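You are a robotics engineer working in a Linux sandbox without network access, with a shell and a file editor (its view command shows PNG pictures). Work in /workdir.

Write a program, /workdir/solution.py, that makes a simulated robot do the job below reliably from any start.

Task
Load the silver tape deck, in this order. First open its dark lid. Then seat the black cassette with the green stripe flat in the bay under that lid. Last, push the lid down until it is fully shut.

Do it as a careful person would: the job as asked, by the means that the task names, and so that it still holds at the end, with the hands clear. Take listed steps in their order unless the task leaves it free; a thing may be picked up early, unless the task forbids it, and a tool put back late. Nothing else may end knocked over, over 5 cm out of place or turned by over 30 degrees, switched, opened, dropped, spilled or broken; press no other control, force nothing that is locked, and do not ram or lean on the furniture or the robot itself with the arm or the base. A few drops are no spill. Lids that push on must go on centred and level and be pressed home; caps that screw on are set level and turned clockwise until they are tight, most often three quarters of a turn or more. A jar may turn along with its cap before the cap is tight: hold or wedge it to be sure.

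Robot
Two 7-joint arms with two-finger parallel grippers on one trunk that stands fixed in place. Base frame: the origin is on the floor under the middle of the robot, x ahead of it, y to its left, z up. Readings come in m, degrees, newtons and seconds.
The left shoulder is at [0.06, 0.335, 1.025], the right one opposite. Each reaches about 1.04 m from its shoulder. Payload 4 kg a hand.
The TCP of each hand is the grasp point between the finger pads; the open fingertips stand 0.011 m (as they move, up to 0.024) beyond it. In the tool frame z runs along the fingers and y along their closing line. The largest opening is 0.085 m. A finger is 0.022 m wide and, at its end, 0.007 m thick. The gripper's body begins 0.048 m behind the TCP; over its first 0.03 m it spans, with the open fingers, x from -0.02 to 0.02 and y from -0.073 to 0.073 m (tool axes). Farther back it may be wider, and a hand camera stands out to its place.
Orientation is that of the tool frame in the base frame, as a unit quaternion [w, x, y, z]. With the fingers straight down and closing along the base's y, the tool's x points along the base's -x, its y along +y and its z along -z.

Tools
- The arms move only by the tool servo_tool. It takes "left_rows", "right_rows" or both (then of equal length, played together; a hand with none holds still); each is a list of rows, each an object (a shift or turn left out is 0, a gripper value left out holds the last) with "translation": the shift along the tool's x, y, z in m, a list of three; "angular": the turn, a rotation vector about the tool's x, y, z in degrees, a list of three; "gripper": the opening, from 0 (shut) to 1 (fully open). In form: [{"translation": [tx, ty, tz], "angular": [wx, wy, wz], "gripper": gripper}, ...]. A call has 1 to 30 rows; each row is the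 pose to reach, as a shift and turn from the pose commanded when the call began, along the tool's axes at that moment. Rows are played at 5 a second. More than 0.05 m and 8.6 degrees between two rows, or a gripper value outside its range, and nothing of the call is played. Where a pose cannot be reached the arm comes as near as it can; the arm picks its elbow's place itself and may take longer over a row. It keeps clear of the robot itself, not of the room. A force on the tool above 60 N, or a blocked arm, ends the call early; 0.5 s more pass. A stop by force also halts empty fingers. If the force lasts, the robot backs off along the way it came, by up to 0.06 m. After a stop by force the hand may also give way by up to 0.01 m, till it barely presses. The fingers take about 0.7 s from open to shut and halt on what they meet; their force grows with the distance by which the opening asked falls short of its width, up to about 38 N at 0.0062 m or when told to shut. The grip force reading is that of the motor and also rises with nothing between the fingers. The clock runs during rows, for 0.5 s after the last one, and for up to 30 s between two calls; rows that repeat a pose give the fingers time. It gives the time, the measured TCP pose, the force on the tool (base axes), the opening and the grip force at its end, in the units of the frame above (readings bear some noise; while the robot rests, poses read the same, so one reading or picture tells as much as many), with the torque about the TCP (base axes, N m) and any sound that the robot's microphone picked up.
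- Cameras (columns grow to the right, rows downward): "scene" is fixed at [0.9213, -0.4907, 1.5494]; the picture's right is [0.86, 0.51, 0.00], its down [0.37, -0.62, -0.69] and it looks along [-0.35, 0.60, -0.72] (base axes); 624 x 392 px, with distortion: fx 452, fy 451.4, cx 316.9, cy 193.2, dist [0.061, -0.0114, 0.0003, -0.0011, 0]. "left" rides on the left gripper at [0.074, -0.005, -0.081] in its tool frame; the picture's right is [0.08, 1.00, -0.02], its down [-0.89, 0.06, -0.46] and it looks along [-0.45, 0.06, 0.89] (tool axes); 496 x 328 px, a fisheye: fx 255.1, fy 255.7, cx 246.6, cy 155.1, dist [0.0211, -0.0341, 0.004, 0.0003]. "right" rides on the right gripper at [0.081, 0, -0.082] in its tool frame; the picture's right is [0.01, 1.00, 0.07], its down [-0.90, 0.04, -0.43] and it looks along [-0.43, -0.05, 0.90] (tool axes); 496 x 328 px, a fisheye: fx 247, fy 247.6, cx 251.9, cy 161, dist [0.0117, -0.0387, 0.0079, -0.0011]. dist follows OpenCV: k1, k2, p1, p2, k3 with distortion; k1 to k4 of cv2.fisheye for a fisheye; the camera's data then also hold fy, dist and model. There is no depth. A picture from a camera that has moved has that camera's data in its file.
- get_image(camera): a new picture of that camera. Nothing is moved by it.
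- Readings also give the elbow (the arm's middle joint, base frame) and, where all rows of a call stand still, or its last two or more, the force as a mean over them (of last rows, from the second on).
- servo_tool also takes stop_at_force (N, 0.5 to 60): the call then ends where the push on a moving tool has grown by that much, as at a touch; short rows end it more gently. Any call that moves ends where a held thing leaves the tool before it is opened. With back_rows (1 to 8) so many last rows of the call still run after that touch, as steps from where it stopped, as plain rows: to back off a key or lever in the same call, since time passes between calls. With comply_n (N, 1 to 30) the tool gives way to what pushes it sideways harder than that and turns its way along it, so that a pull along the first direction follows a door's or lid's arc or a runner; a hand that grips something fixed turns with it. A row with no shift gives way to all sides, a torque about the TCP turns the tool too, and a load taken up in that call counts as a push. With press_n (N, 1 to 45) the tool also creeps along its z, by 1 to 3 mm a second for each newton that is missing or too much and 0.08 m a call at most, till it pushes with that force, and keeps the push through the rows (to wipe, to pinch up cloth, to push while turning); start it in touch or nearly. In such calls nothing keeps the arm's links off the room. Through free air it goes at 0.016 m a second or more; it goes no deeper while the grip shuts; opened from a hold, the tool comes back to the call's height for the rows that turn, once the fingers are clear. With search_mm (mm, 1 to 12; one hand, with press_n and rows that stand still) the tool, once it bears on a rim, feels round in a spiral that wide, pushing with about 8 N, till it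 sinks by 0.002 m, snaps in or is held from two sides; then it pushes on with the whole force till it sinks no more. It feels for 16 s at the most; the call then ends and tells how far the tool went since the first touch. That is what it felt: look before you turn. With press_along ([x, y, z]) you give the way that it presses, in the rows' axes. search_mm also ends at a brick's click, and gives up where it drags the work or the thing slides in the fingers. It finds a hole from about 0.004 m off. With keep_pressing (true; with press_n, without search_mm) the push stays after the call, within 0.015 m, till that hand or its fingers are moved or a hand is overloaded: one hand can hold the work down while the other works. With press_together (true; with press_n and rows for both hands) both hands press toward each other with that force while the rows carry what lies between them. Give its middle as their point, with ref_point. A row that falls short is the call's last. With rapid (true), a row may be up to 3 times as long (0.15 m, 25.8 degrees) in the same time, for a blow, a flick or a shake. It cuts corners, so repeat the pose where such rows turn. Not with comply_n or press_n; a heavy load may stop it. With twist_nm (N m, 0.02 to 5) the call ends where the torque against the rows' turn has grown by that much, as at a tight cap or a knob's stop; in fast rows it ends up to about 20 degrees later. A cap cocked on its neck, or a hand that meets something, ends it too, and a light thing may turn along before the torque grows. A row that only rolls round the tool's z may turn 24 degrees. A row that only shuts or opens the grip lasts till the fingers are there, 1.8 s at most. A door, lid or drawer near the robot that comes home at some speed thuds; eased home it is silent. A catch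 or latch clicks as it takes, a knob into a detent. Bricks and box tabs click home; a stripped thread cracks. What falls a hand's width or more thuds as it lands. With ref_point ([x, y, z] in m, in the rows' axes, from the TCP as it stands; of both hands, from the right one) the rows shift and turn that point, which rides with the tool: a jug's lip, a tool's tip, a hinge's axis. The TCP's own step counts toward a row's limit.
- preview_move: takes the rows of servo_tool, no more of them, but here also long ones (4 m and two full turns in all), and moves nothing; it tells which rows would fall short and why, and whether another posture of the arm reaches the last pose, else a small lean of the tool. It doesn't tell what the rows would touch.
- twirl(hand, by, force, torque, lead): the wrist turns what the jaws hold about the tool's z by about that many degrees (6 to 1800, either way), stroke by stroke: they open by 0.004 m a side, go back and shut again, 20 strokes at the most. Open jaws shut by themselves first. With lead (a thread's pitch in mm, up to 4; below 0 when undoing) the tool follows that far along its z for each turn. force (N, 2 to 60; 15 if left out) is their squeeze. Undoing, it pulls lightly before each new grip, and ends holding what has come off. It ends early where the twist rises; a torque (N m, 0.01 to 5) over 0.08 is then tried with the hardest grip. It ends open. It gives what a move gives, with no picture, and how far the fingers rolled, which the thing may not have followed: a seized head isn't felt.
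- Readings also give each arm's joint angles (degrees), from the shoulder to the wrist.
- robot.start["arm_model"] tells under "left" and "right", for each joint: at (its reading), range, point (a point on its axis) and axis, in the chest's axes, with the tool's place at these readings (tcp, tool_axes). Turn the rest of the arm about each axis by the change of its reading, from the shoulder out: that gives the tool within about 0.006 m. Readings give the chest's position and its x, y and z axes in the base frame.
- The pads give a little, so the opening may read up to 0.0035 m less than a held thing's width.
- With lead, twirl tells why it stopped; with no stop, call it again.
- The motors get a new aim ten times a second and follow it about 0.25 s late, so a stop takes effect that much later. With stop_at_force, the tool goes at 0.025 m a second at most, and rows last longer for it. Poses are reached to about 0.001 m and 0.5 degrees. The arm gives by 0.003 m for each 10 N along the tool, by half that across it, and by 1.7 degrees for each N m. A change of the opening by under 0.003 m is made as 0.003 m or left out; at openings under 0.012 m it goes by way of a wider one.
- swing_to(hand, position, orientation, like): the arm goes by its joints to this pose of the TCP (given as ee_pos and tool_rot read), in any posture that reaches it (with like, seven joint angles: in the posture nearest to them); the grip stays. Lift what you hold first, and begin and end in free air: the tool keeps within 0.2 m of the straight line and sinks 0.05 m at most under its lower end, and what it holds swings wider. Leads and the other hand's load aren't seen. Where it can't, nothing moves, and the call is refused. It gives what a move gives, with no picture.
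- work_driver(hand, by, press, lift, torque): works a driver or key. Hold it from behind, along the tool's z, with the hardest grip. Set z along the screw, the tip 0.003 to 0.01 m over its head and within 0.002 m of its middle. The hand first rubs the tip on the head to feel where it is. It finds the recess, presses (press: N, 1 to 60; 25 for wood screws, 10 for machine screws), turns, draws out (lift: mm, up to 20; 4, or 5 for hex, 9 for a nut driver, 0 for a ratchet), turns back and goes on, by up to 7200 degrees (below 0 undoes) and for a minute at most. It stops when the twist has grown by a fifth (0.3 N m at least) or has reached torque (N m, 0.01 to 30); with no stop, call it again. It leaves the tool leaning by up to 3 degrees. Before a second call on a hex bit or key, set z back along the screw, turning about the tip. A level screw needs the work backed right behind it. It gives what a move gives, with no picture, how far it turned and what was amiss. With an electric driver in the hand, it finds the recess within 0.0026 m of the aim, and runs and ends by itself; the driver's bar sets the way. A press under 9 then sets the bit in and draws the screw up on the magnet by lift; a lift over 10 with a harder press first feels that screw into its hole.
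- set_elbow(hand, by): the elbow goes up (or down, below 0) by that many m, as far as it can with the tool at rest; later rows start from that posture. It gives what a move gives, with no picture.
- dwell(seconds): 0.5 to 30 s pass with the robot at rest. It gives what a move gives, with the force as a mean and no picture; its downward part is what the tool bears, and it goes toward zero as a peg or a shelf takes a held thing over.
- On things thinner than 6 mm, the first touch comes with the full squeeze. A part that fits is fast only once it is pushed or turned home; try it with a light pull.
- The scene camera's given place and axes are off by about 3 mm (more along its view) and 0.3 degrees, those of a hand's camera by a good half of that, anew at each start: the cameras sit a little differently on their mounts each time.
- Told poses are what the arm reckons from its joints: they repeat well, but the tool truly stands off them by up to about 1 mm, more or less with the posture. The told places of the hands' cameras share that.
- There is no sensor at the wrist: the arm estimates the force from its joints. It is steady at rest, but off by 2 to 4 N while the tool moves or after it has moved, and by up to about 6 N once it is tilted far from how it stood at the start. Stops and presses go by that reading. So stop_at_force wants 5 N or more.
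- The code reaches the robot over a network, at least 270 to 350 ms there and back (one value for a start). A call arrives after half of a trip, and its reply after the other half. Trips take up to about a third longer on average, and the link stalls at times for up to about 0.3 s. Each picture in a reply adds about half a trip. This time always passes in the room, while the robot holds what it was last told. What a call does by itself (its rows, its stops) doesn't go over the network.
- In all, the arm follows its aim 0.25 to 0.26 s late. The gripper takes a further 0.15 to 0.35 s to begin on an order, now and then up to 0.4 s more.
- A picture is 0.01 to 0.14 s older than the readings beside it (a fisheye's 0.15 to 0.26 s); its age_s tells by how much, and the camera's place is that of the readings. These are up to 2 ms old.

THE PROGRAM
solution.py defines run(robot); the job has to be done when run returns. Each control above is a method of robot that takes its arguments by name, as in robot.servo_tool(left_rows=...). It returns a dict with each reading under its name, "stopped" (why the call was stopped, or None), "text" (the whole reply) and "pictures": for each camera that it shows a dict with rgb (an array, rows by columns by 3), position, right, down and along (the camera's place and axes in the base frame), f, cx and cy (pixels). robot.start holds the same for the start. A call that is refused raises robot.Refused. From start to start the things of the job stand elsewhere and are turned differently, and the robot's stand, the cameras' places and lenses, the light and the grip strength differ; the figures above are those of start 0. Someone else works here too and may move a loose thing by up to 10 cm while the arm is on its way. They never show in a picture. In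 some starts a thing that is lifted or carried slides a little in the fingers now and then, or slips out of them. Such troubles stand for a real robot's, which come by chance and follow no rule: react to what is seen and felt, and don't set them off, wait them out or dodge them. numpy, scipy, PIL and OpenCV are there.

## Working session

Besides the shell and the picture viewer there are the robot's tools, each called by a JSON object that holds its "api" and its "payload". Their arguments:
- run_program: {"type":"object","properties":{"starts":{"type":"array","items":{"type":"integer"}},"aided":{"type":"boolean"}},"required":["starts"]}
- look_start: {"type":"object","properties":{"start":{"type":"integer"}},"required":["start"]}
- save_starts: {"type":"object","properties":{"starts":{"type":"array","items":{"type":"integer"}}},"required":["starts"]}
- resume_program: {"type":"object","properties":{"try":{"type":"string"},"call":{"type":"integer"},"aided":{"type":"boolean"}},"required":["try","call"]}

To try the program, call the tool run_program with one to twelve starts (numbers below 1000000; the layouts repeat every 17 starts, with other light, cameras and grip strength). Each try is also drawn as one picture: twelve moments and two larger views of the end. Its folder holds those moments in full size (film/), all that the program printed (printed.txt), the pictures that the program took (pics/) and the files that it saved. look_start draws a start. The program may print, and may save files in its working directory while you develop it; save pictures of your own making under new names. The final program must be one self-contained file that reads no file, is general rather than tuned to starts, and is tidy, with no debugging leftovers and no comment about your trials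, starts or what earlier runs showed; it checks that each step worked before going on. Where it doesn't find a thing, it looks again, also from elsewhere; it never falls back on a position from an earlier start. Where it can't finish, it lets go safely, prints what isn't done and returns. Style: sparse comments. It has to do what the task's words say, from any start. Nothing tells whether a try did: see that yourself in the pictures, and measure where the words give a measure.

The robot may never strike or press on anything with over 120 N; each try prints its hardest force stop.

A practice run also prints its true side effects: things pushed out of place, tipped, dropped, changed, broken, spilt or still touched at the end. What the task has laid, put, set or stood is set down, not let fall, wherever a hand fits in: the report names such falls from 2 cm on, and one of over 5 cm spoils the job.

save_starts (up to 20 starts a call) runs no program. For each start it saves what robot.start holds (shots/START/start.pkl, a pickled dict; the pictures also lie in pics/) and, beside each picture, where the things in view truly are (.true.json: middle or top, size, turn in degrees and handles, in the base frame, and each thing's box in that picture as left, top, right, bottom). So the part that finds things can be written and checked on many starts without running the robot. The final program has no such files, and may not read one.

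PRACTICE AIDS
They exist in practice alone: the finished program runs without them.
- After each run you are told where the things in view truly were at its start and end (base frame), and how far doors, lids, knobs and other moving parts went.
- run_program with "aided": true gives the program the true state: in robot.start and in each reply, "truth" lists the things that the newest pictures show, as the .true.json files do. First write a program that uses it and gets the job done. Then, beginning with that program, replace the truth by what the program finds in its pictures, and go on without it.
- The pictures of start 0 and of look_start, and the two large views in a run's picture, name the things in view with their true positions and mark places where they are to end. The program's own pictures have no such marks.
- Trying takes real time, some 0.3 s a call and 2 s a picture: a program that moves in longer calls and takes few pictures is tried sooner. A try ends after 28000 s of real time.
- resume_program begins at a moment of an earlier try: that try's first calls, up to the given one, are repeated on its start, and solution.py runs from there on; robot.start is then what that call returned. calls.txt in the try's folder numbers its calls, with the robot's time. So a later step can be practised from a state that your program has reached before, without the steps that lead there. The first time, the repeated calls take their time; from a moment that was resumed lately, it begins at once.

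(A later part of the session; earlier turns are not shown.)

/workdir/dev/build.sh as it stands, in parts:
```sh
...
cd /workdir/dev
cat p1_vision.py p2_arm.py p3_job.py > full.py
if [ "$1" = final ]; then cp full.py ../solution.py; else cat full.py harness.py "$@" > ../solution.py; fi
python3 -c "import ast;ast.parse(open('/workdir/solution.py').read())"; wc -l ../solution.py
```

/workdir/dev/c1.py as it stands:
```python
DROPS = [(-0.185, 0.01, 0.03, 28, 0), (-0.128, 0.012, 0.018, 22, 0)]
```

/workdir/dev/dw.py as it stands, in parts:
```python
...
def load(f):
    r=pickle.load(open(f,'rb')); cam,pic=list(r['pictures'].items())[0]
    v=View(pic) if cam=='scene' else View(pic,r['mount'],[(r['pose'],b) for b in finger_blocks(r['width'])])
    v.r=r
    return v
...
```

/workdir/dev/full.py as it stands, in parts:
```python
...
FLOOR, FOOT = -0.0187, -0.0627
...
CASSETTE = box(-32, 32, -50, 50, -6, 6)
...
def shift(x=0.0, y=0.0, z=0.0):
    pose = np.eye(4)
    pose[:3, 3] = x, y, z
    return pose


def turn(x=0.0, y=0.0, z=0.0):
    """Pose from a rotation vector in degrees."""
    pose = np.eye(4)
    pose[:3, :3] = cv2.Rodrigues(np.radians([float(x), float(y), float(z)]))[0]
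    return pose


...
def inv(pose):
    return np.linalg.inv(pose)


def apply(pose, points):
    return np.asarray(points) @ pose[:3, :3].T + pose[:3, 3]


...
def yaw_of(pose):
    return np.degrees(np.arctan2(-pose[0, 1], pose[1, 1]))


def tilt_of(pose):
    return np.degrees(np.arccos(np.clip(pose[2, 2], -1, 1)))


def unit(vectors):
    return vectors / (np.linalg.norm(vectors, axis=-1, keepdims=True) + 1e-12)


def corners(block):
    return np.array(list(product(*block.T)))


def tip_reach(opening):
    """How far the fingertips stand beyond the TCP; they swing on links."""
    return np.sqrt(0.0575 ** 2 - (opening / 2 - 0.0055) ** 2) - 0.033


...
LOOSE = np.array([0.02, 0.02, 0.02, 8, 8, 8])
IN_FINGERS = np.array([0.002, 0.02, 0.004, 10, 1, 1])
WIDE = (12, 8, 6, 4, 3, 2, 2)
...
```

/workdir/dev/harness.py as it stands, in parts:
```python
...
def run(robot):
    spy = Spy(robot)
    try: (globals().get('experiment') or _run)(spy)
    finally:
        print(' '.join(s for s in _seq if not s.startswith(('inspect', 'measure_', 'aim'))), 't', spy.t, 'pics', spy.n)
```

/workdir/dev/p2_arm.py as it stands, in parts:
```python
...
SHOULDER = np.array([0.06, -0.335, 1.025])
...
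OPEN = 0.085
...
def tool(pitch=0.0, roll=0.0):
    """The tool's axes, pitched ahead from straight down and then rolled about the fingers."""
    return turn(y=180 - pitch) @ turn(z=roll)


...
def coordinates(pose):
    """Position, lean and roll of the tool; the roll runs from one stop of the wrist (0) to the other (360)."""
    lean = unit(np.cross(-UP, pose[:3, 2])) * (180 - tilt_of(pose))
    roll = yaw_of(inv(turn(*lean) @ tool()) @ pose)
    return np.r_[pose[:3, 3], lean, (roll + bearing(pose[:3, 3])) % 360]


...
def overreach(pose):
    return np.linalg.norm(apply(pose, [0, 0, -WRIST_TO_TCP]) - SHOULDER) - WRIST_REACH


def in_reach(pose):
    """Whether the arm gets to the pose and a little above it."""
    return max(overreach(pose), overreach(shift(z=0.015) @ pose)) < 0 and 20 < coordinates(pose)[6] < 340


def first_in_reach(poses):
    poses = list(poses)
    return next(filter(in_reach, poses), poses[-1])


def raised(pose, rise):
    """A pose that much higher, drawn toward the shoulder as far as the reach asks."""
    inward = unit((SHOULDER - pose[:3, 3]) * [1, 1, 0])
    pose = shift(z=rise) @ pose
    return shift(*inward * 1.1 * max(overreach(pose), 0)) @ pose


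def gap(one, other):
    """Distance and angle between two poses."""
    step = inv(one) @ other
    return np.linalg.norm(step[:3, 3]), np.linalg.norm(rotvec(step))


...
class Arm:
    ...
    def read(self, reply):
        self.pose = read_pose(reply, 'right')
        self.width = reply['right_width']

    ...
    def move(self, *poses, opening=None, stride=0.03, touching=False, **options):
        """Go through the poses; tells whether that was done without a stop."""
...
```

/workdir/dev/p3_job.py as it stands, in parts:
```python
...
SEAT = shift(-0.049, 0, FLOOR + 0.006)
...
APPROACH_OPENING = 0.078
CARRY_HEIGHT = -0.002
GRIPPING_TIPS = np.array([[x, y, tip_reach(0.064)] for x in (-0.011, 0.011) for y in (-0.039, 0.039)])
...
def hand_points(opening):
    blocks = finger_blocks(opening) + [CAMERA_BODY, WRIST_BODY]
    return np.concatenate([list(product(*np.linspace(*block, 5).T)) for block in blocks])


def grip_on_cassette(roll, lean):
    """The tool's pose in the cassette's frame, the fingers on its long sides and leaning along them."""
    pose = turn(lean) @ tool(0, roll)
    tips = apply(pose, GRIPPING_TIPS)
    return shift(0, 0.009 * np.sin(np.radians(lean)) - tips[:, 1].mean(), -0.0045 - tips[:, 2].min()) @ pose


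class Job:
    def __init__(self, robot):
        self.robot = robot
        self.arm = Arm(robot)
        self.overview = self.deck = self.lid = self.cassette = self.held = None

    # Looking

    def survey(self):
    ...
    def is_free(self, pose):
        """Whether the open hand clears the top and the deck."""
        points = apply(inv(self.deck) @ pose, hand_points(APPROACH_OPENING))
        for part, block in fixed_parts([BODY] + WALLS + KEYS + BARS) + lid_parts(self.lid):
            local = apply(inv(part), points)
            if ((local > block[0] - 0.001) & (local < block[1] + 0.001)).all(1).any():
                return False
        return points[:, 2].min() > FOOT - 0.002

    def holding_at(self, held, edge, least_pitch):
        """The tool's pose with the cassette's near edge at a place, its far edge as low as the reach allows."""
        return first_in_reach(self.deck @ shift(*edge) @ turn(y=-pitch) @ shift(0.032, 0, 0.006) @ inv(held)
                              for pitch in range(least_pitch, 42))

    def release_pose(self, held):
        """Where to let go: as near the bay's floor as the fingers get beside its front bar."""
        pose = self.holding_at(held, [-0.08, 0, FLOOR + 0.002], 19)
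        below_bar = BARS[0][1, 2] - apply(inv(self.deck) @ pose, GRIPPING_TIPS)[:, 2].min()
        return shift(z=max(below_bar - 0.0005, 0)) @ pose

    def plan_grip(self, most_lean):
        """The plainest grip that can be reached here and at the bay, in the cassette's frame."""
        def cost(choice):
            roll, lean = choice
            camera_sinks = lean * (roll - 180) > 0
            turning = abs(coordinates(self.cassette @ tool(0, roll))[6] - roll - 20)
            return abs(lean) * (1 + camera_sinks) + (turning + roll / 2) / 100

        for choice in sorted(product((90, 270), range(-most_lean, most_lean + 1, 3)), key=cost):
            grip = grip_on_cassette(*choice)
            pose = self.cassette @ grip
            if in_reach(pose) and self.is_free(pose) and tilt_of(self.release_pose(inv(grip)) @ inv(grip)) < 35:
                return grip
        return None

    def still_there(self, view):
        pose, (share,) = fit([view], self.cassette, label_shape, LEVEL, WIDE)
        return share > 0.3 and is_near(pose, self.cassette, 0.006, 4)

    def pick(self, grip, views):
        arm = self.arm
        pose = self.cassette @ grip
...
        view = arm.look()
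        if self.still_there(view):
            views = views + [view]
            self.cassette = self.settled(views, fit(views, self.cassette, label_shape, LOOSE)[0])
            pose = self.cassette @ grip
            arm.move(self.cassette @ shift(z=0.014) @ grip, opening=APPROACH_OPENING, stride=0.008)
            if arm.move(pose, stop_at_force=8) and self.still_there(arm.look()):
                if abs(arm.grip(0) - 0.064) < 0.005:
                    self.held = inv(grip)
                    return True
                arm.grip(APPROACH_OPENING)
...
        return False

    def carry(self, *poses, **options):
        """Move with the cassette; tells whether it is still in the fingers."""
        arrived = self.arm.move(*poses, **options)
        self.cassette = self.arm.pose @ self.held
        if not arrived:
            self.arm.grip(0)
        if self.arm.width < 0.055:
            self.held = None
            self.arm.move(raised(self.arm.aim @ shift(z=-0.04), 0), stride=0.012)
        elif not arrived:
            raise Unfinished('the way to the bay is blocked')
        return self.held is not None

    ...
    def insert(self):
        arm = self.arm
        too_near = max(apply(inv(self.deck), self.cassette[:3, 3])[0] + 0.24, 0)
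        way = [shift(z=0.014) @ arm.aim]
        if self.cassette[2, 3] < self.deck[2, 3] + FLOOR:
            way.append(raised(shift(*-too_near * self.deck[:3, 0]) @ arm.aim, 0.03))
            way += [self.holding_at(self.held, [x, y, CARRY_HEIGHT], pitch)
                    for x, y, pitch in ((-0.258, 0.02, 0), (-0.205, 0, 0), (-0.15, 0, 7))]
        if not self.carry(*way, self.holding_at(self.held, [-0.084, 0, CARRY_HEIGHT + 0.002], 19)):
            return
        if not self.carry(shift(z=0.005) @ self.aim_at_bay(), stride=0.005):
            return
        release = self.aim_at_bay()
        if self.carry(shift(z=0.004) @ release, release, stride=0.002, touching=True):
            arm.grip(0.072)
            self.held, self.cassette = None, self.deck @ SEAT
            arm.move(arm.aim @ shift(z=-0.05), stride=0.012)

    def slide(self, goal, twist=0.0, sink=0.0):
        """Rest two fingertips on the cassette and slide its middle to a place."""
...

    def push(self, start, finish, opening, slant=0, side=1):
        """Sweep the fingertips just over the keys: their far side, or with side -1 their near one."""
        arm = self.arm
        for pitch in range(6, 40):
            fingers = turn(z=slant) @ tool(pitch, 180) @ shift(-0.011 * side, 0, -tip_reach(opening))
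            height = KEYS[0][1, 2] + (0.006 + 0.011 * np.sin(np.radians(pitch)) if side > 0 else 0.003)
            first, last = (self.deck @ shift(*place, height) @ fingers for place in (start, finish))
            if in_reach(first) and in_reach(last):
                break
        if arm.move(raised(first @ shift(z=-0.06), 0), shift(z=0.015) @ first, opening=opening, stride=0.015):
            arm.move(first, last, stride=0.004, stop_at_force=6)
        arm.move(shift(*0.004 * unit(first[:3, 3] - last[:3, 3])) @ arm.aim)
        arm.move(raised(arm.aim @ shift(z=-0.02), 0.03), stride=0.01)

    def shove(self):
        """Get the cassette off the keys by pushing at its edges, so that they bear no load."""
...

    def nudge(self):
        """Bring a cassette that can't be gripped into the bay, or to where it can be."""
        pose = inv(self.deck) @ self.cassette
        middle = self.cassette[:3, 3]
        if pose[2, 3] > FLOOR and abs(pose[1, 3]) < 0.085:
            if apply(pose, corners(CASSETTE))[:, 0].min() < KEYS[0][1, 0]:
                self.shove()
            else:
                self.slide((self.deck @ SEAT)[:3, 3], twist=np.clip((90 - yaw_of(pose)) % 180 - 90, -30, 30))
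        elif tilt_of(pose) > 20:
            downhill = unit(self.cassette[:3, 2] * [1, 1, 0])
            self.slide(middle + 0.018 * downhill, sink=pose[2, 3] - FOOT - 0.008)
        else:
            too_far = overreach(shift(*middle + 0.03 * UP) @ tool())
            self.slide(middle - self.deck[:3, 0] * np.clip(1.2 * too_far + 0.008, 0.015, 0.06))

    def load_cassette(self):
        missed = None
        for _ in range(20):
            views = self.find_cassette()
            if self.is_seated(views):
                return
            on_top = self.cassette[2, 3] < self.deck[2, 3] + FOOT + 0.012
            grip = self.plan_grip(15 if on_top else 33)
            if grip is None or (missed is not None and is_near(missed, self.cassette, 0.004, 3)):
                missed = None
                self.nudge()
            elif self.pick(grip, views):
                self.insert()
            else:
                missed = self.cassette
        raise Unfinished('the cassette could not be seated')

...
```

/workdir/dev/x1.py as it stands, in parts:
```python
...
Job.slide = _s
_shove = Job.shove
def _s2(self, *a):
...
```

View /workdir/v/z.png

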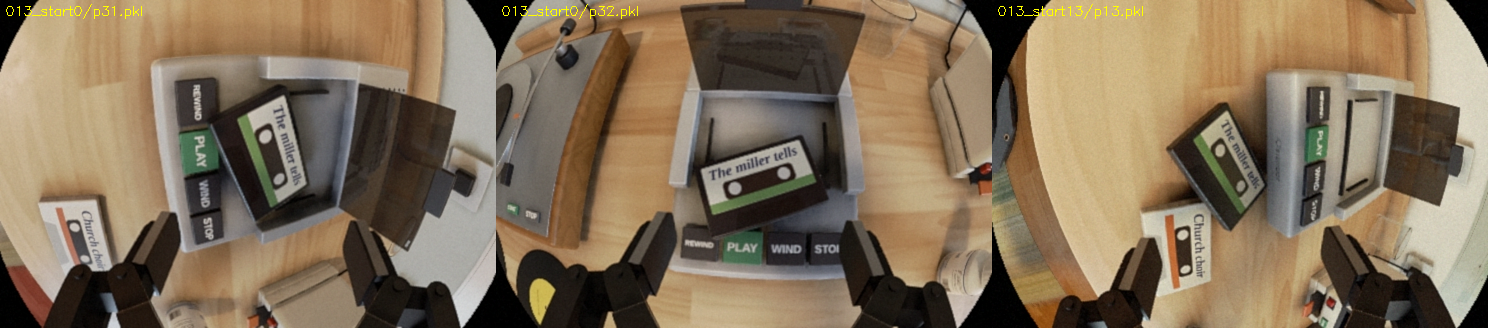

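```bash
cd /workdir/dev && python3 - <<'E'
s=open('p3_job.py').read()
a=s.index("def grip_on_cassette("); b=s.index("class Job:")
s=s[:a]+'''HAND_POINTS = np.concatenate([hand_points(APPROACH_OPENING), hand_points(0.064)])


def grip_on_cassette(roll, lean, skew, depth):
    """The tool's pose in the cassette's frame, with the fingers on its long sides.

    It leans along those sides and is skewed across them; the higher finger reaches depth below the top.
    """
    axes = turn(y=skew) @ turn(lean) @ tool(0, roll)
    pads = apply(axes, [[[x, y, tip_reach(0.064)] for x in (-0.011, 0.011)] for y in (-0.032, 0.032)])
    along = 0.009 * np.sin(np.radians(lean)) - pads[..., 1].mean()
    up = 0.006 - depth - pads[..., 2].min(1).max()
    return shift(up * np.tan(np.radians(skew)), along, up) @ axes


'''+s[b:]
s=s.replace("hand_points(APPROACH_OPENING))\n        for part","HAND_POINTS)\n        for part").replace("the open hand clears","the hand clears")
s=s.replace("block[0] - 0.001) & (local < block[1] + 0.001)","block[0] - 0.0008) & (local < block[1] + 0.0008)")
a=s.index("    def holding_at("); b=s.index("    def still_there(")
s=s[:a]+'''    def holding_at(self, held, edge, least_pitch):
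        """The tool's pose with the cassette's near edge and the fingertips just over a place.

        The far edge is pitched up as far as the arm's reach asks.
        """
        def pitched(pitch):
            pose = turn(y=-pitch) @ shift(0.032, 0, 0.006) @ inv(held)
            return shift(*edge) @ shift(z=max(0.0015 - apply(pose, GRIPPING_TIPS)[:, 2].min(), 0)) @ pose

        poses = [pitched(pitch) for pitch in range(50)]
        steep = [pose for pose in poses if abs(pose[2, 1]) >= np.sin(np.radians(least_pitch))]
        return first_in_reach(self.deck @ pose for pose in steep or poses)

    def release_pose(self, held):
        return self.holding_at(held, [-0.08, 0, FLOOR + 0.002], 19)

    def plan_grip(self):
        """The plainest grip that can be reached here and at the bay, in the cassette's frame, or None."""
        rolls = {roll: coordinates(self.cassette @ tool(0, roll))[6] for roll in (90, 270)}

        def cost(choice):
            roll, lean, skew, depth = choice
            camera_sinks = lean * (roll - 180) > 0
            turning = abs(rolls[roll] - roll - 20) + roll / 2
            return abs(lean) * (1 + camera_sinks) + 2.5 * abs(skew) - 3000 * depth + turning / 100

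        if tilt_of(self.cassette) < 3 and self.cassette[2, 3] < self.deck[2, 3] + FOOT + 0.012:
            choices = product(rolls, range(-15, 16, 3), [0], [0.0105, 0.009])
        else:
            choices = [choice for choice in product(rolls, range(-30, 31, 6), range(-16, 17, 2), [0.01, 0.007, 0.005])
                       if choice[3] + 0.0011 * abs(choice[2]) < 0.023]
        for choice in sorted(choices, key=cost):
            grip = grip_on_cassette(*choice)
            pose = self.cassette @ grip
            if in_reach(pose) and self.is_free(pose) and tilt_of(self.release_pose(inv(grip)) @ inv(grip)) < 35:
                return grip
        return None

'''+s[b:]
s=s.replace('''        arm.move(raised(pose, 0.09), opening=OPEN)
        arm.move(raised(pose, 0.03), stride=0.015)
''','''        arm.move(backed_off(pose, 0.09), opening=OPEN)
        arm.move(backed_off(pose, 0.032), stride=0.015)
''').replace("arm.move(self.cassette @ shift(z=0.014) @ grip, opening","arm.move(backed_off(pose, 0.015), opening")
s=s.replace("arm.move(shift(z=0.02) @ arm.aim, raised(pose, 0.09), stride=0.015)","arm.move(backed_off(arm.aim, 0.02), backed_off(pose, 0.09), stride=0.015)")
s=s.replace("self.arm.move(raised(self.arm.aim @ shift(z=-0.04), 0), stride=0.012)","self.arm.move(backed_off(self.arm.aim, 0.04), stride=0.012)")
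s=s.replace("way.append(raised(shift(*-too_near * self.deck[:3, 0]) @ arm.aim, 0.03))","way.append(backed_off(shift(*-too_near * self.deck[:3, 0]) @ arm.aim, 0.03))")
s=s.replace("self.holding_at(self.held, [-0.084, 0, CARRY_HEIGHT + 0.002], 19)","self.holding_at(self.held, [-0.084, 0, CARRY_HEIGHT], 19)").replace("CARRY_HEIGHT = -0.002","CARRY_HEIGHT = -0.003")
a=s.index("    def push(self"); b=s.index("    def nudge(")
s=s[:a]+'''    def draw_forward(self):
        """Draw a cassette that lies on the keys to the deck's front by its far edge; the keys bear no load."""
        arm, pose = self.arm, inv(self.deck) @ self.cassette
        start = apply(pose, corners(CASSETTE))[:, 0].max() + 0.012
        finish = -0.142 + (0.032 if abs(pose[0, 0]) > 0.6 else 0.05)
        fingers = tool(35, 180) @ shift(0.011, 0, -tip_reach(0.04))
        first, last = (self.deck @ shift(x + 0.006, np.clip(pose[1, 3], -0.03, 0.03), -0.01) @ fingers
                       for x in (start, finish))
        if arm.move(backed_off(shift(z=0.02) @ first, 0.05), shift(z=0.02) @ first, opening=0.04, stride=0.015):
            arm.move(first, last, stride=0.005, stop_at_force=8)
        arm.move(shift(0.004, 0, 0.04) @ arm.aim, stride=0.01)

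'''+s[b:]
s=s.replace('''                self.shove()
            else:
                self.slide((self.deck @ SEAT)[:3, 3], twist=np.clip((90 - yaw_of(pose)) % 180 - 90, -30, 30))
''','''                self.draw_forward()
            else:
                twist = np.clip((90 - yaw_of(pose)) % 180 - 90, -30, 30)
                lined_up = abs(twist) < 8 and abs(pose[1, 3]) < 0.004
                x = SEAT[0, 3] if lined_up else min(pose[0, 3] + 0.006, SEAT[0, 3])
                self.slide(apply(self.deck, [x, 0, 0]), twist)
''')
s=s.replace('''            on_top = self.cassette[2, 3] < self.deck[2, 3] + FOOT + 0.012
            grip = self.plan_grip(15 if on_top else 33)
''','''            grip = self.plan_grip()
''').replace("for _ in range(20):","for _ in range(12):")
open('p3_job.py','w').write(s)
s=open('p2_arm.py').read()
a=s.index("def raised("); b=s.index("def gap(")
s=s[:a]+'''def backed_off(pose, distance):
    """The pose that far back along the fingers, drawn toward the shoulder as far as the reach asks."""
    inward = unit((SHOULDER - pose[:3, 3]) * [1, 1, 0])
    pose = pose @ shift(z=-distance)
    return shift(*inward * 1.1 * max(overreach(pose), 0)) @ pose


'''+s[b:]
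open('p2_arm.py','w').write(s)
s=open('p1_vision.py').read()
s=s.replace("IN_FINGERS = np.array([0.002, 0.02, 0.004, 10, 1, 1])","IN_FINGERS = np.array([0.004, 0.02, 0.006, 10, 6, 3])")
open('p1_vision.py','w').write(s)
for f in ('x1.py','harness.py'):
    s=open(f).read().replace("Job.shove","Job.draw_forward").replace("'shove'","'draw_forward'").replace("('inspect', 'measure_', 'aim')","('inspect', 'measure_', 'aim', 'is_seated-')")
    open(f,'w').write(s)
E
grep -n "raised(" p3_job.py; ./build.sh x1.py c1.py; cat > t5.py <<'E'
from dw import *
import full
J=Job.__new__(Job); J.lid=97
log=[]
g0=full.grip_on_cassette
def g(*c): log.append(c); return g0(*c)
full.grip_on_cassette=g
for piv,yaw in [((.946,-.081,.863),3),((.932,-.025,.861),6),((.87,-.15,.86),-4)]:
    J.deck=shift(*piv)@turn(z=yaw)
    for u in (-.15,-.142,-.134,-.126):
        out=[]
        for v,y in [(0,0),(0.02,15),(0,-20),(0,40),(0,180)]:
            J.cassette=J.deck@shift(u,v,-.007)@turn(z=y); t=time.time()
            r=J.plan_grip(); out.append(None if r is None else log[-1])
        print(u,out,round(time.time()-t,1))
E
python3 t5.py
```

```text
1097 ../solution.py
-0.15 [(90, 18, -10, 0.01), (90, 0, -14, 0.007), (90, 18, -4, 0.01), (270, -18, -8, 0.01), None] 0.3
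-0.142 [(90, 24, -10, 0.01), None, (90, 24, -2, 0.01), (270, -18, -10, 0.007), None] 0.2
-0.134 [None, None, (90, 24, -4, 0.01), None, None] 0.1
-0.126 [None, None, (90, 30, -2, 0.01), None, None] 0.1
-0.15 [(90, 18, -10, 0.01), (90, 0, -16, 0.005), (90, 24, -2, 0.01), (270, -18, -8, 0.01), None] 0.2
-0.142 [(90, 6, -14, 0.007), None, (90, 30, 0, 0.01), (270, -18, -10, 0.007), None] 0.2
-0.134 [None, None, (90, 30, -2, 0.01), None, None] 0.1
-0.126 [None, None, (90, 30, -4, 0.01), None, None] 0.1
-0.15 [(90, 0, 0, 0.01), (90, 0, 0, 0.01), (90, 0, 0, 0.01), (90, 0, 0, 0.01), (90, 0, 0, 0.01)] 0.0
-0.142 [(90, 0, 0, 0.01), (90, 0, 0, 0.01), (90, 0, 0, 0.01), (90, 0, 0, 0.01), (90, 0, 0, 0.01)] 0.0
-0.134 [(90, 0, -2, 0.01), (90, 0, -2, 0.01), (90, 0, -2, 0.01), (270, -6, 0, 0.01), (90, 0, 2, 0.01)] 0.0
-0.126 [(90, 0, -2, 0.01), (270, -6, -4, 0.01), (90, 6, 0, 0.01), (270, -6, 0, 0.01), (90, 0, 2, 0.01)] 0.0
```

```bash
cd /workdir/dev; ls -la; cat build.sh; cat p1_vision.py
```

```text
total 208
drwxr-xr-x 2 agent agent  4096 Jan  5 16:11 .
drwxr-xr-x 8 agent agent  4096 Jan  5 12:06 ..
-rw-r--r-- 1 agent agent  4350 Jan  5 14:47 ba.py
-rw-r--r-- 1 agent agent  4236 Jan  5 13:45 base.py
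-rwxr-xr-x 1 agent agent   275 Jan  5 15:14 build.sh
-rw-r--r-- 1 agent agent    69 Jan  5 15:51 c1.py
-rw-r--r-- 1 agent agent  1473 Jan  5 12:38 cam.py
-rw-r--r-- 1 agent agent  1628 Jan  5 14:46 dv.py
-rw-r--r-- 1 agent agent  1263 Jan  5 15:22 dw.py
-rw-r--r-- 1 agent agent   965 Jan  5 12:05 e1.py
-rw-r--r-- 1 agent agent  1010 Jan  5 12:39 e2.py
-rw-r--r-- 1 agent agent  1435 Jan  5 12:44 e3.py
-rw-r--r-- 1 agent agent   352 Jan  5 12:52 e4.py
-rw-r--r-- 1 agent agent  3113 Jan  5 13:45 e5.py
-rw-r--r-- 1 agent agent  4488 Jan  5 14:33 e6.py
-rw-r--r-- 1 agent agent 43145 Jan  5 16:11 full.py
-rw-r--r-- 1 agent agent  3797 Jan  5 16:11 harness.py
-rw-r--r-- 1 agent agent  1588 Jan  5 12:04 kin.py
-rw-r--r-- 1 agent agent   732 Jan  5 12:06 mont.py
-rw-r--r-- 1 agent agent 18109 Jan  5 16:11 p1_vision.py
-rw-r--r-- 1 agent agent  5069 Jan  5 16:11 p2_arm.py
-rw-r--r-- 1 agent agent 19967 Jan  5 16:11 p3_job.py
-rw-r--r-- 1 agent agent   791 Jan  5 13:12 reach.py
-rw-r--r-- 1 agent agent   879 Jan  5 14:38 t1.py
-rw-r--r-- 1 agent agent   648 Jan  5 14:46 t2.py
-rw-r--r-- 1 agent agent   892 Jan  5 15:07 t3.py
-rw-r--r-- 1 agent agent  1303 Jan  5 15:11 t4.py
-rw-r--r-- 1 agent agent   574 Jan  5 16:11 t5.py
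-rw-r--r-- 1 agent agent   408 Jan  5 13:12 tr.py
-rw-r--r-- 1 agent agent  1586 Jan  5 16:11 x1.py
#!/bin/bash
cd /workdir/dev
cat p1_vision.py p2_arm.py p3_job.py > full.py
if [ "$1" = final ]; then cp full.py ../solution.py; else cat full.py harness.py "$@" > ../solution.py; fi
python3 -c "import ast;ast.parse(open('/workdir/solution.py').read())"; wc -l ../solution.py
"""Load the tape deck: open its lid, seat the black cassette in the bay, push the lid shut.

Poses are 4x4 matrices in the base frame. The deck's frame lies in the middle of the lid's hinge,
x toward the back, y to the left, z up. The cassette's frame lies in its middle and is parallel
to the deck's once it is seated.
"""
from itertools import product

import cv2
import numpy as np
from scipy.ndimage import map_coordinates
from scipy.spatial.transform import Rotation

UP = np.array([0.0, 0.0, 1.0])


def box(x0, x1, y0, y1, z0, z1):
    """Low and high corner in m, from sizes in mm."""
    return np.array([[x0, y0, z0], [x1, y1, z1]]) / 1000


FLOOR, FOOT = -0.0187, -0.0627
BODY = box(-168, 105, -80, 80, -62.7, -18.7)
WALLS = [box(1, 105, -80, 80, -18.7, 1), box(-93, 1, 67, 80, -18.7, 1), box(-93, 1, -80, -67, -18.7, 1)]
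KEYS = [box(-153.5, -125.5, y - 16, y + 16, -18.5, -13.9) for y in (54, 18, -18, -54)]
BARS = [box(-87.4, -83.4, -56, 56, -18.7, -14.7), box(-71.5, -21.3, 53, 56, -18.7, -14.7),
        box(-71.5, -21.3, -56, -53, -18.7, -14.7)]
SHUT_LID = box(-91.8, 0.4, -67, 67, -3.3, -0.5)
LID = box(-93, -2, -65.5, 65.5, -1, 1.5)
TAB = box(-107, -88.5, -19, 19, -1.5, 5.5)
CASSETTE = box(-32, 32, -50, 50, -6, 6)
LABEL = box(-13.6, 26.9, -44.3, 44.3, 6, 6)
STRIPE = box(-13.6, -5.4, -44.3, 44.3, 6, 6)
WINDOW = box(-5.4, 9.9, -29.9, 29.9, 6, 6)
HUBS, HUB_RADIUS = np.array([[0.0023, 0.021, 0.006], [0.0023, -0.021, 0.006]]), 0.0052


# ---------------------------------------------------------------- geometry

def shift(x=0.0, y=0.0, z=0.0):
    pose = np.eye(4)
    pose[:3, 3] = x, y, z
    return pose


def turn(x=0.0, y=0.0, z=0.0):
    """Pose from a rotation vector in degrees."""
    pose = np.eye(4)
    pose[:3, :3] = cv2.Rodrigues(np.radians([float(x), float(y), float(z)]))[0]
    return pose


def rotvec(pose):
    return Rotation.from_matrix(pose[:3, :3]).as_rotvec(degrees=True)


def inv(pose):
    return np.linalg.inv(pose)


def apply(pose, points):
    return np.asarray(points) @ pose[:3, :3].T + pose[:3, 3]


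def nudged(pose, step):
    return pose @ shift(*step[:3]) @ turn(*step[3:6])


def yaw_of(pose):
    return np.degrees(np.arctan2(-pose[0, 1], pose[1, 1]))


def tilt_of(pose):
    return np.degrees(np.arccos(np.clip(pose[2, 2], -1, 1)))


def unit(vectors):
    return vectors / (np.linalg.norm(vectors, axis=-1, keepdims=True) + 1e-12)


def corners(block):
    return np.array(list(product(*block.T)))


def tip_reach(opening):
    """How far the fingertips stand beyond the TCP; they swing on links."""
    return np.sqrt(0.0575 ** 2 - (opening / 2 - 0.0055) ** 2) - 0.033


def finger_blocks(opening):
    half, tip = opening * 500, tip_reach(opening) * 1000
    blocks = [box(-11, 11, half, half + 8, -20, tip), box(-14, 14, half, half + 16, -30, tip - 24),
              box(-20, 20, half - 12, 73, -80, tip - 42)]
    return blocks + [np.sort(block * [1, -1, 1], axis=0) for block in blocks]


def ray_entry(eye, points, pose, block):
    """Where the rays from eye enter a block, as a fraction of the way to the points."""
    back = inv(pose)
    origin = apply(back, eye)
    ways = (block[:, None] - origin) / (apply(back, points) - origin + 1e-12)
    near, far = ways.min(0).max(1), ways.max(0).min(1)
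    return np.where((near < far) & (far > 0), near, np.inf)


# ---------------------------------------------------------------- pictures

class View:
    """A picture with its camera. mount corrects the camera's told place; screens hide things."""

    def __init__(self, picture, mount=None, screens=()):
        self.picture = picture
        self.rgb = np.asarray(picture['rgb'], np.float32)
        self.grey = cv2.GaussianBlur(cv2.cvtColor(self.rgb, cv2.COLOR_RGB2GRAY), (0, 0), 0.6)
        self.told = shift(*picture['position'])
        axes = np.column_stack([picture['right'], picture['down'], picture['along']])
        self.told[:3, :3] = Rotation.from_matrix(axes).as_matrix()
        self.mount = np.zeros(6) if mount is None else mount
        self.screens = list(screens)

    @property
    def eye(self):
        return apply(self.told, self.mount[:3])

    def project(self, points, mount=None):
        camera = nudged(self.told, self.mount if mount is None else mount)
        x, y, z = np.moveaxis(apply(inv(camera), points), -1, 0)
        data, k = self.picture, self.picture['dist']
        radius = np.hypot(x, y) + 1e-12
        angle = np.arctan2(radius, z)
        if data['model'] == 'fisheye':
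            angle = np.minimum(angle, 1.4)
            scale = angle * np.polyval([k[3], k[2], k[1], k[0], 1], angle ** 2) / radius
            x, y = x * scale, y * scale
        else:
            scale = np.tan(np.minimum(angle, 0.9)) / radius
            x, y = x * scale, y * scale
            r2 = x * x + y * y
            scale = np.polyval([k[4], k[1], k[0], 1], r2)
            x, y = (x * scale + 2 * k[2] * x * y + k[3] * (r2 + 2 * x * x),
                    y * scale + k[2] * (r2 + 2 * y * y) + 2 * k[3] * x * y)
        return np.stack([data['f'] * x + data['cx'], data['fy'] * y + data['cy']], -1)

    def framed(self, pixels):
        return ((pixels > 3) & (pixels < np.array(self.grey.shape[::-1]) - 4)).all(-1)

    def shows(self, points, screens=()):
        seen = self.framed(self.project(points))
        for pose, block in self.screens + list(screens):
            seen &= ray_entry(self.eye, points, pose, block) > 0.99
        return seen

    def shades(self, pixels):
        return map_coordinates(self.grey, pixels.T[::-1], order=1, mode='nearest').T

    def colours(self, grid):
        """The picture laid onto a 2-D grid of points in space."""
        pixels = self.project(grid).astype(np.float32)
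        return cv2.remap(self.rgb, pixels, None, cv2.INTER_LINEAR, borderMode=cv2.BORDER_REPLICATE)


def plane_grid(area, step):
    x, y = np.meshgrid(*(np.arange(low, high + step / 2, step) for low, high in area.T[:2]), indexing='ij')
    return np.stack([x, y, np.full_like(x, area[1, 2])], -1)


# An edge list has one row per sample: its place, the edge's direction, the way to its bright side.

def line_edge(start, end, bright, spacing=0.002, trim=0.0015):
    start, end = np.asarray(start, float), np.asarray(end, float)
    length = np.linalg.norm(end - start)
    along = (end - start) / length
    steps = np.linspace(trim, length - trim, max(int((length - 2 * trim) / spacing) + 1, 0))
    return np.array([[start + along * step, along, bright] for step in steps]).reshape(-1, 3, 3)


def moved_edges(pose, edges):
    edges = edges @ pose[:3, :3].T
    edges[:, 0] += pose[:3, 3]
    return edges


def outline(block, eye):
    """Silhouette of a dark block, in the block's frame."""
    facing = np.array([eye < block[0], eye > block[1]])
    edges = [np.zeros((0, 3, 3))]
    for axis, i, j in product(range(3), (0, 1), (0, 1)):
        a, b = (axis + 1) % 3, (axis + 2) % 3
        if facing[i, a] != facing[j, b]:
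            ends = block.copy()
            ends[:, a], ends[:, b] = block[i, a], block[j, b]
            outward = unit(np.cross(ends[1] - ends[0], ends[0] - eye))
            edges.append(line_edge(*ends, outward * np.sign(outward @ (ends[0] - block.mean(0)))))
    return np.concatenate(edges)


def dark_outlines(view, pose, dark, light):
    """Visible edges of dark parts against light ones; parts are (pose in the thing, block)."""
    eye = apply(inv(pose), view.eye)
    edges = np.concatenate([moved_edges(part, outline(block, apply(inv(part), eye))) for part, block in dark])
    beside = edges[:, 0] + 0.001 * edges[:, 2]
    keep = view.shows(apply(pose, beside), [(pose @ part, block) for part, block in light])
    for part, block in dark:
        keep &= np.isinf(ray_entry(eye, beside, part, block))
    return edges[keep]


def lid_parts(angle):
    return [(turn(y=angle), LID), (turn(y=angle), TAB)]


def fixed_parts(blocks):
    return [(np.eye(4), block) for block in blocks]


def deck_shape(lid):
    """The deck's edges with the lid at that angle; of the keys alone if the angle is None."""
    dark, screens = fixed_parts(KEYS), fixed_parts(WALLS)
    if lid is not None and lid < 3:
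        dark += fixed_parts(BARS + [SHUT_LID, TAB])
    elif lid is not None:
        dark += fixed_parts(BARS)
        screens += lid_parts(lid)
    return lambda view, pose: dark_outlines(view, pose, dark, screens)


def label_edges():
    def across(block, side, bright, span=None):
        y0, y1 = span or block[:, 1]
        return line_edge([block[side, 0], y0, 0.006], [block[side, 0], y1, 0.006], [bright, 0, 0], trim=0.002)

    def ends(block, bright, trim):
        return [line_edge([block[0, 0], y, 0.006], [block[1, 0], y, 0.006], [0, bright * np.sign(y), 0], 0.0015, trim)
                for y in block[:, 1]]

    edges = [across(LABEL, 0, 1), across(LABEL, 1, -1), across(WINDOW, 0, -1), across(WINDOW, 1, 1)]
    edges += [across(STRIPE, 1, 1, span) for span in zip(LABEL[:, 1], WINDOW[:, 1])]
    edges += ends(LABEL, -1, 0.002) + ends(WINDOW, 1, 0.004)
    for hub, angle in product(HUBS, range(0, 360, 20)):
        spoke, along = turn(z=angle)[:3, :2].T
        edges.append([[hub + HUB_RADIUS * spoke, along, -spoke]])
    return np.concatenate(edges)


LABEL_EDGES = label_edges()


def label_shape(view, pose):
    return LABEL_EDGES[view.shows(apply(pose, LABEL_EDGES[:, 0]))]


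def edge_pixels(view, pose, edges):
    edges = moved_edges(pose, edges)
    pixels = view.project(edges[:, 0])
    along = unit(view.project(edges[:, 0] + 1e-4 * edges[:, 1]) - pixels)
    normal = along[:, ::-1] * [1, -1]
    normal *= np.sign(((view.project(edges[:, 0] + 1e-4 * edges[:, 2]) - pixels) * normal).sum(1))[:, None]
    return pixels, along, normal


def match_edges(view, pose, edges, reach):
    """For each sample the picture's nearest clear edge: (pixel, normal, distance or inf)."""
    pixels, along, normal = edge_pixels(view, pose, edges)
    steps = np.arange(-reach - 1, reach + 1.01, 0.5)
    line = pixels[:, None] + steps[:, None] * normal[:, None]
    profile = np.mean([view.shades(line + side * along[:, None]) for side in (-1, 0, 1)], 0)
    slope = profile[:, 2:] - profile[:, :-2]
    before, here, after = slope[:, :-2], slope[:, 1:-1], slope[:, 2:]
    peak = (here > before) & (here >= after) & (here > 2 + 0.02 * profile[:, 2:-2])
    merit = peak * here * np.exp(-(steps[2:-2] / reach) ** 2)
    best = np.arange(len(edges)), merit.argmax(1)
    bend = np.minimum(before[best] - 2 * here[best] + after[best], -1e-6)
    offset = steps[2:-2][best[1]] + np.clip(0.25 * (before[best] - after[best]) / bend, -0.25, 0.25)
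    return pixels + offset[:, None] * normal, normal, np.where(peak[best], offset, np.inf)


def support(view, pose, shape):
    """The share of a shape's visible edges that the picture bears out."""
    edges = shape(view, pose)
    if len(edges) < 40:
        return 0.0
    return float((np.abs(match_edges(view, pose, edges, 2)[2]) < 1.2).sum() / max(len(edges), 100))


def fit(views, pose, shape, freedom, reaches=(6, 4, 3, 2, 2), mount_freedom=None):
    """Fit a shape's pose to the pictures' edges; freedom is its doubt (m, degrees) along its own axes.

    With mount_freedom the mount that the views share is corrected as well.
    """
    mount = views[0].mount
    spread = np.r_[freedom, np.zeros(6) if mount_freedom is None else mount_freedom, 0.3]
    free = np.flatnonzero(spread)
    state = np.r_[np.zeros(6), mount, 0.0]

    def misses(state, found):
        at = nudged(pose, state)
        own = None if mount_freedom is None else state[6:12]
        return np.concatenate([((view.project(apply(at, points), own) - pixels) * normal).sum(1) + state[12]
                               for view, points, pixels, normal in found])

    for reach in reaches:
        found = []
        for view in views:
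            edges = shape(view, nudged(pose, state))
            if len(edges):
                pixels, normal, offset = match_edges(view, nudged(pose, state), edges, reach)
                hit = np.isfinite(offset)
                found.append((view, edges[hit, 0], pixels[hit], normal[hit]))
        if sum(len(item[1]) for item in found) < 20:
            break
        miss = misses(state, found)
        slopes = np.column_stack([misses(state + np.eye(13)[i] * spread[i] * 1e-3, found) - miss for i in free]) * 1e3
        step = np.zeros(len(free))
        for _ in range(6):
            weighted = slopes.T / (1 + ((miss + slopes @ step) / (0.25 * reach)) ** 2)
            step = -np.linalg.solve(weighted @ slopes + np.eye(len(free)), weighted @ miss + state[free] / spread[free])
        state[free] += step * spread[free]
        if mount_freedom is not None:
            mount[:] = state[6:12]
    pose = nudged(pose, state)
    return pose, [support(view, pose, shape) for view in views]


def edge_field(grey, floor):
    slope = np.dstack([cv2.Sobel(grey, cv2.CV_32F, *order) / 8 for order in ((1, 0), (0, 1))])
    return slope / (np.linalg.norm(slope, axis=2, keepdims=True) + floor)


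def search_plane(view, frame, area, patches, yaws, count=3, step=0.002):
    """The best places for a flat pattern of (block, shade) patches on the top of an area in a frame."""
    grid = plane_grid(area, step / 2)
    grey = cv2.GaussianBlur(cv2.cvtColor(view.colours(apply(frame, grid)), cv2.COLOR_RGB2GRAY), (0, 0), 1.4)
    grid, grey = grid[::2, ::2], grey[::2, ::2]
    field = edge_field(np.log(grey + 20), 0.06) * view.framed(view.project(apply(frame, grid)))[..., None]
    spots = np.concatenate([corners(block) for block, _ in patches[1:]])
    middle = (spots.min(0) + spots.max(0)) / 2
    middle[2] = patches[1][0][1, 2]
    half = int(np.linalg.norm((spots - middle)[:, :2], axis=1).max() / step) + 4
    field = cv2.copyMakeBorder(field, half, half, half, half, cv2.BORDER_CONSTANT)
    sheet = plane_grid(box(-1, 1, -1, 1, 0, 0) * 1000 * half * step, step / 2)
    best, best_yaw = np.full(grey.shape, -1.0), np.zeros(grey.shape)
    for yaw in yaws:
        points = apply(shift(*middle) @ turn(z=-yaw), sheet)[..., :2]
        drawing = np.zeros(points.shape[:2], np.float32)
        for block, shade in patches:
            drawing[((points > block[0, :2]) & (points < block[1, :2])).all(-1)] = shade
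        pattern = edge_field(cv2.GaussianBlur(drawing, (0, 0), 1.4)[::2, ::2], 0.1)
        score = cv2.matchTemplate(field, pattern, cv2.TM_CCORR) / (pattern ** 2).sum()
        best_yaw[score > best] = yaw
        best = np.maximum(best, score)
    places = []
    for _ in range(count):
        i, j = np.unravel_index(best.argmax(), best.shape)
        places.append((best[i, j], frame @ shift(*grid[i, j]) @ turn(z=best_yaw[i, j]) @ shift(*-middle)))
        best[max(i - 8, 0):i + 9, max(j - 8, 0):j + 9] = -1
    return places


EVERYWHERE = box(-999, 999, -999, 999, 0, 0)
LEVEL = np.array([0.02, 0.02, 0.02, 0, 0, 5])
FLAT = np.array([0.02, 0.02, 0, 0, 0, 5])
LOOSE = np.array([0.02, 0.02, 0.02, 8, 8, 8])
IN_FINGERS = np.array([0.004, 0.02, 0.006, 10, 6, 3])
WIDE = (12, 8, 6, 4, 3, 2, 2)
MOUNT_FREEDOM = np.array([0.002, 0.002, 0.004, 0.2, 0.2, 0.2])


def greenness(view, pose, block, pale):
    """How much greener a patch is than the pale points next to it."""
    inner = block + [[0.002, 0.002, 0], [-0.002, -0.002, 0]]
    shades = [np.log(np.median(view.colours(apply(pose, points)).reshape(-1, 3), 0) + 5)
              for points in (plane_grid(inner, 0.002), pale)]
    red, green, blue = shades[0] - shades[1]
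    return green - max(red, blue)


def best_fit(view, poses, shape, freedom, is_right, least):
    best, found = least, None
    for pose in poses:
        pose, (share,) = fit([view], pose, shape, freedom)
        if share > best and is_right(view, pose):
            best, found = share, pose
    return found


def likely_places(view, planes, patches, yaws):
    places = [place for plane in planes for place in search_plane(view, *plane, patches, yaws)]
    return [pose for _, pose in sorted(places, key=lambda place: -place[0])[:8]]


def has_green_key(view, pose):
    return greenness(view, pose, KEYS[1], plane_grid(box(-120, -112, -60, 60, 0, -18.7), 0.004)) > 0.05


def search_deck(view, planes, lid, freedom, guesses=()):
    """The deck's pose in one picture, or None."""
    patches = [(EVERYWHERE, 1)] + [(key, 0.3 if key is KEYS[1] else 0) for key in KEYS]
    poses = [*guesses, *likely_places(view, planes, patches, range(-42, 43, 6))]
    return best_fit(view, poses, deck_shape(lid), freedom, has_green_key, 0.45)


def lid_contrast(view, deck, angle, gap, beyond=0.0):
    """How clearly the lid's outline, beyond a distance from the hinge, shows at this angle."""
    edges = dark_outlines(view, deck, lid_parts(angle), fixed_parts(WALLS))
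    edges = edges[np.hypot(edges[:, 0, 0], edges[:, 0, 2]) > beyond]
    if len(edges) < 20:
        return 0.0
    pixels, _, normal = edge_pixels(view, deck, edges)
    outside, inside = (np.log(view.shades(pixels + side * gap * normal) + 10) for side in (1, -1))
    return np.tanh(1.5 * (outside - inside)).sum() / max(len(edges), 60)


def lid_angle(view, deck):
    """The lid's opening in degrees, or None if the picture doesn't show it."""
    contrast, rough = max((lid_contrast(view, deck, angle, 3, 0.03), angle) for angle in range(103))
    if contrast < 0.2:
        return None
    return max(rough + np.arange(-2, 2.1, 0.25), key=lambda angle: lid_contrast(view, deck, angle, 0.7, 0.09))


def is_green_striped(view, pose):
    pale = np.array([[[x, y, 0.006] for x in (-0.001, 0.003, 0.007) for y in (-0.04, -0.036, 0.036, 0.04)]])
    return greenness(view, pose, STRIPE, pale) > 0.03


def search_cassette(view, planes, freedom):
    """The pose of the black cassette with the green stripe in one picture, or None."""
    patches = [(EVERYWHERE, 0), (LABEL, 1), (STRIPE, 0.7), (WINDOW, 0.1)]
    patches += [(hub + box(-5, 5, -5, 5, 0, 0), 1) for hub in HUBS]
    poses = likely_places(view, planes, patches, range(0, 360, 8))
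    return best_fit(view, poses, label_shape, freedom, is_green_striped, 0.55)
```

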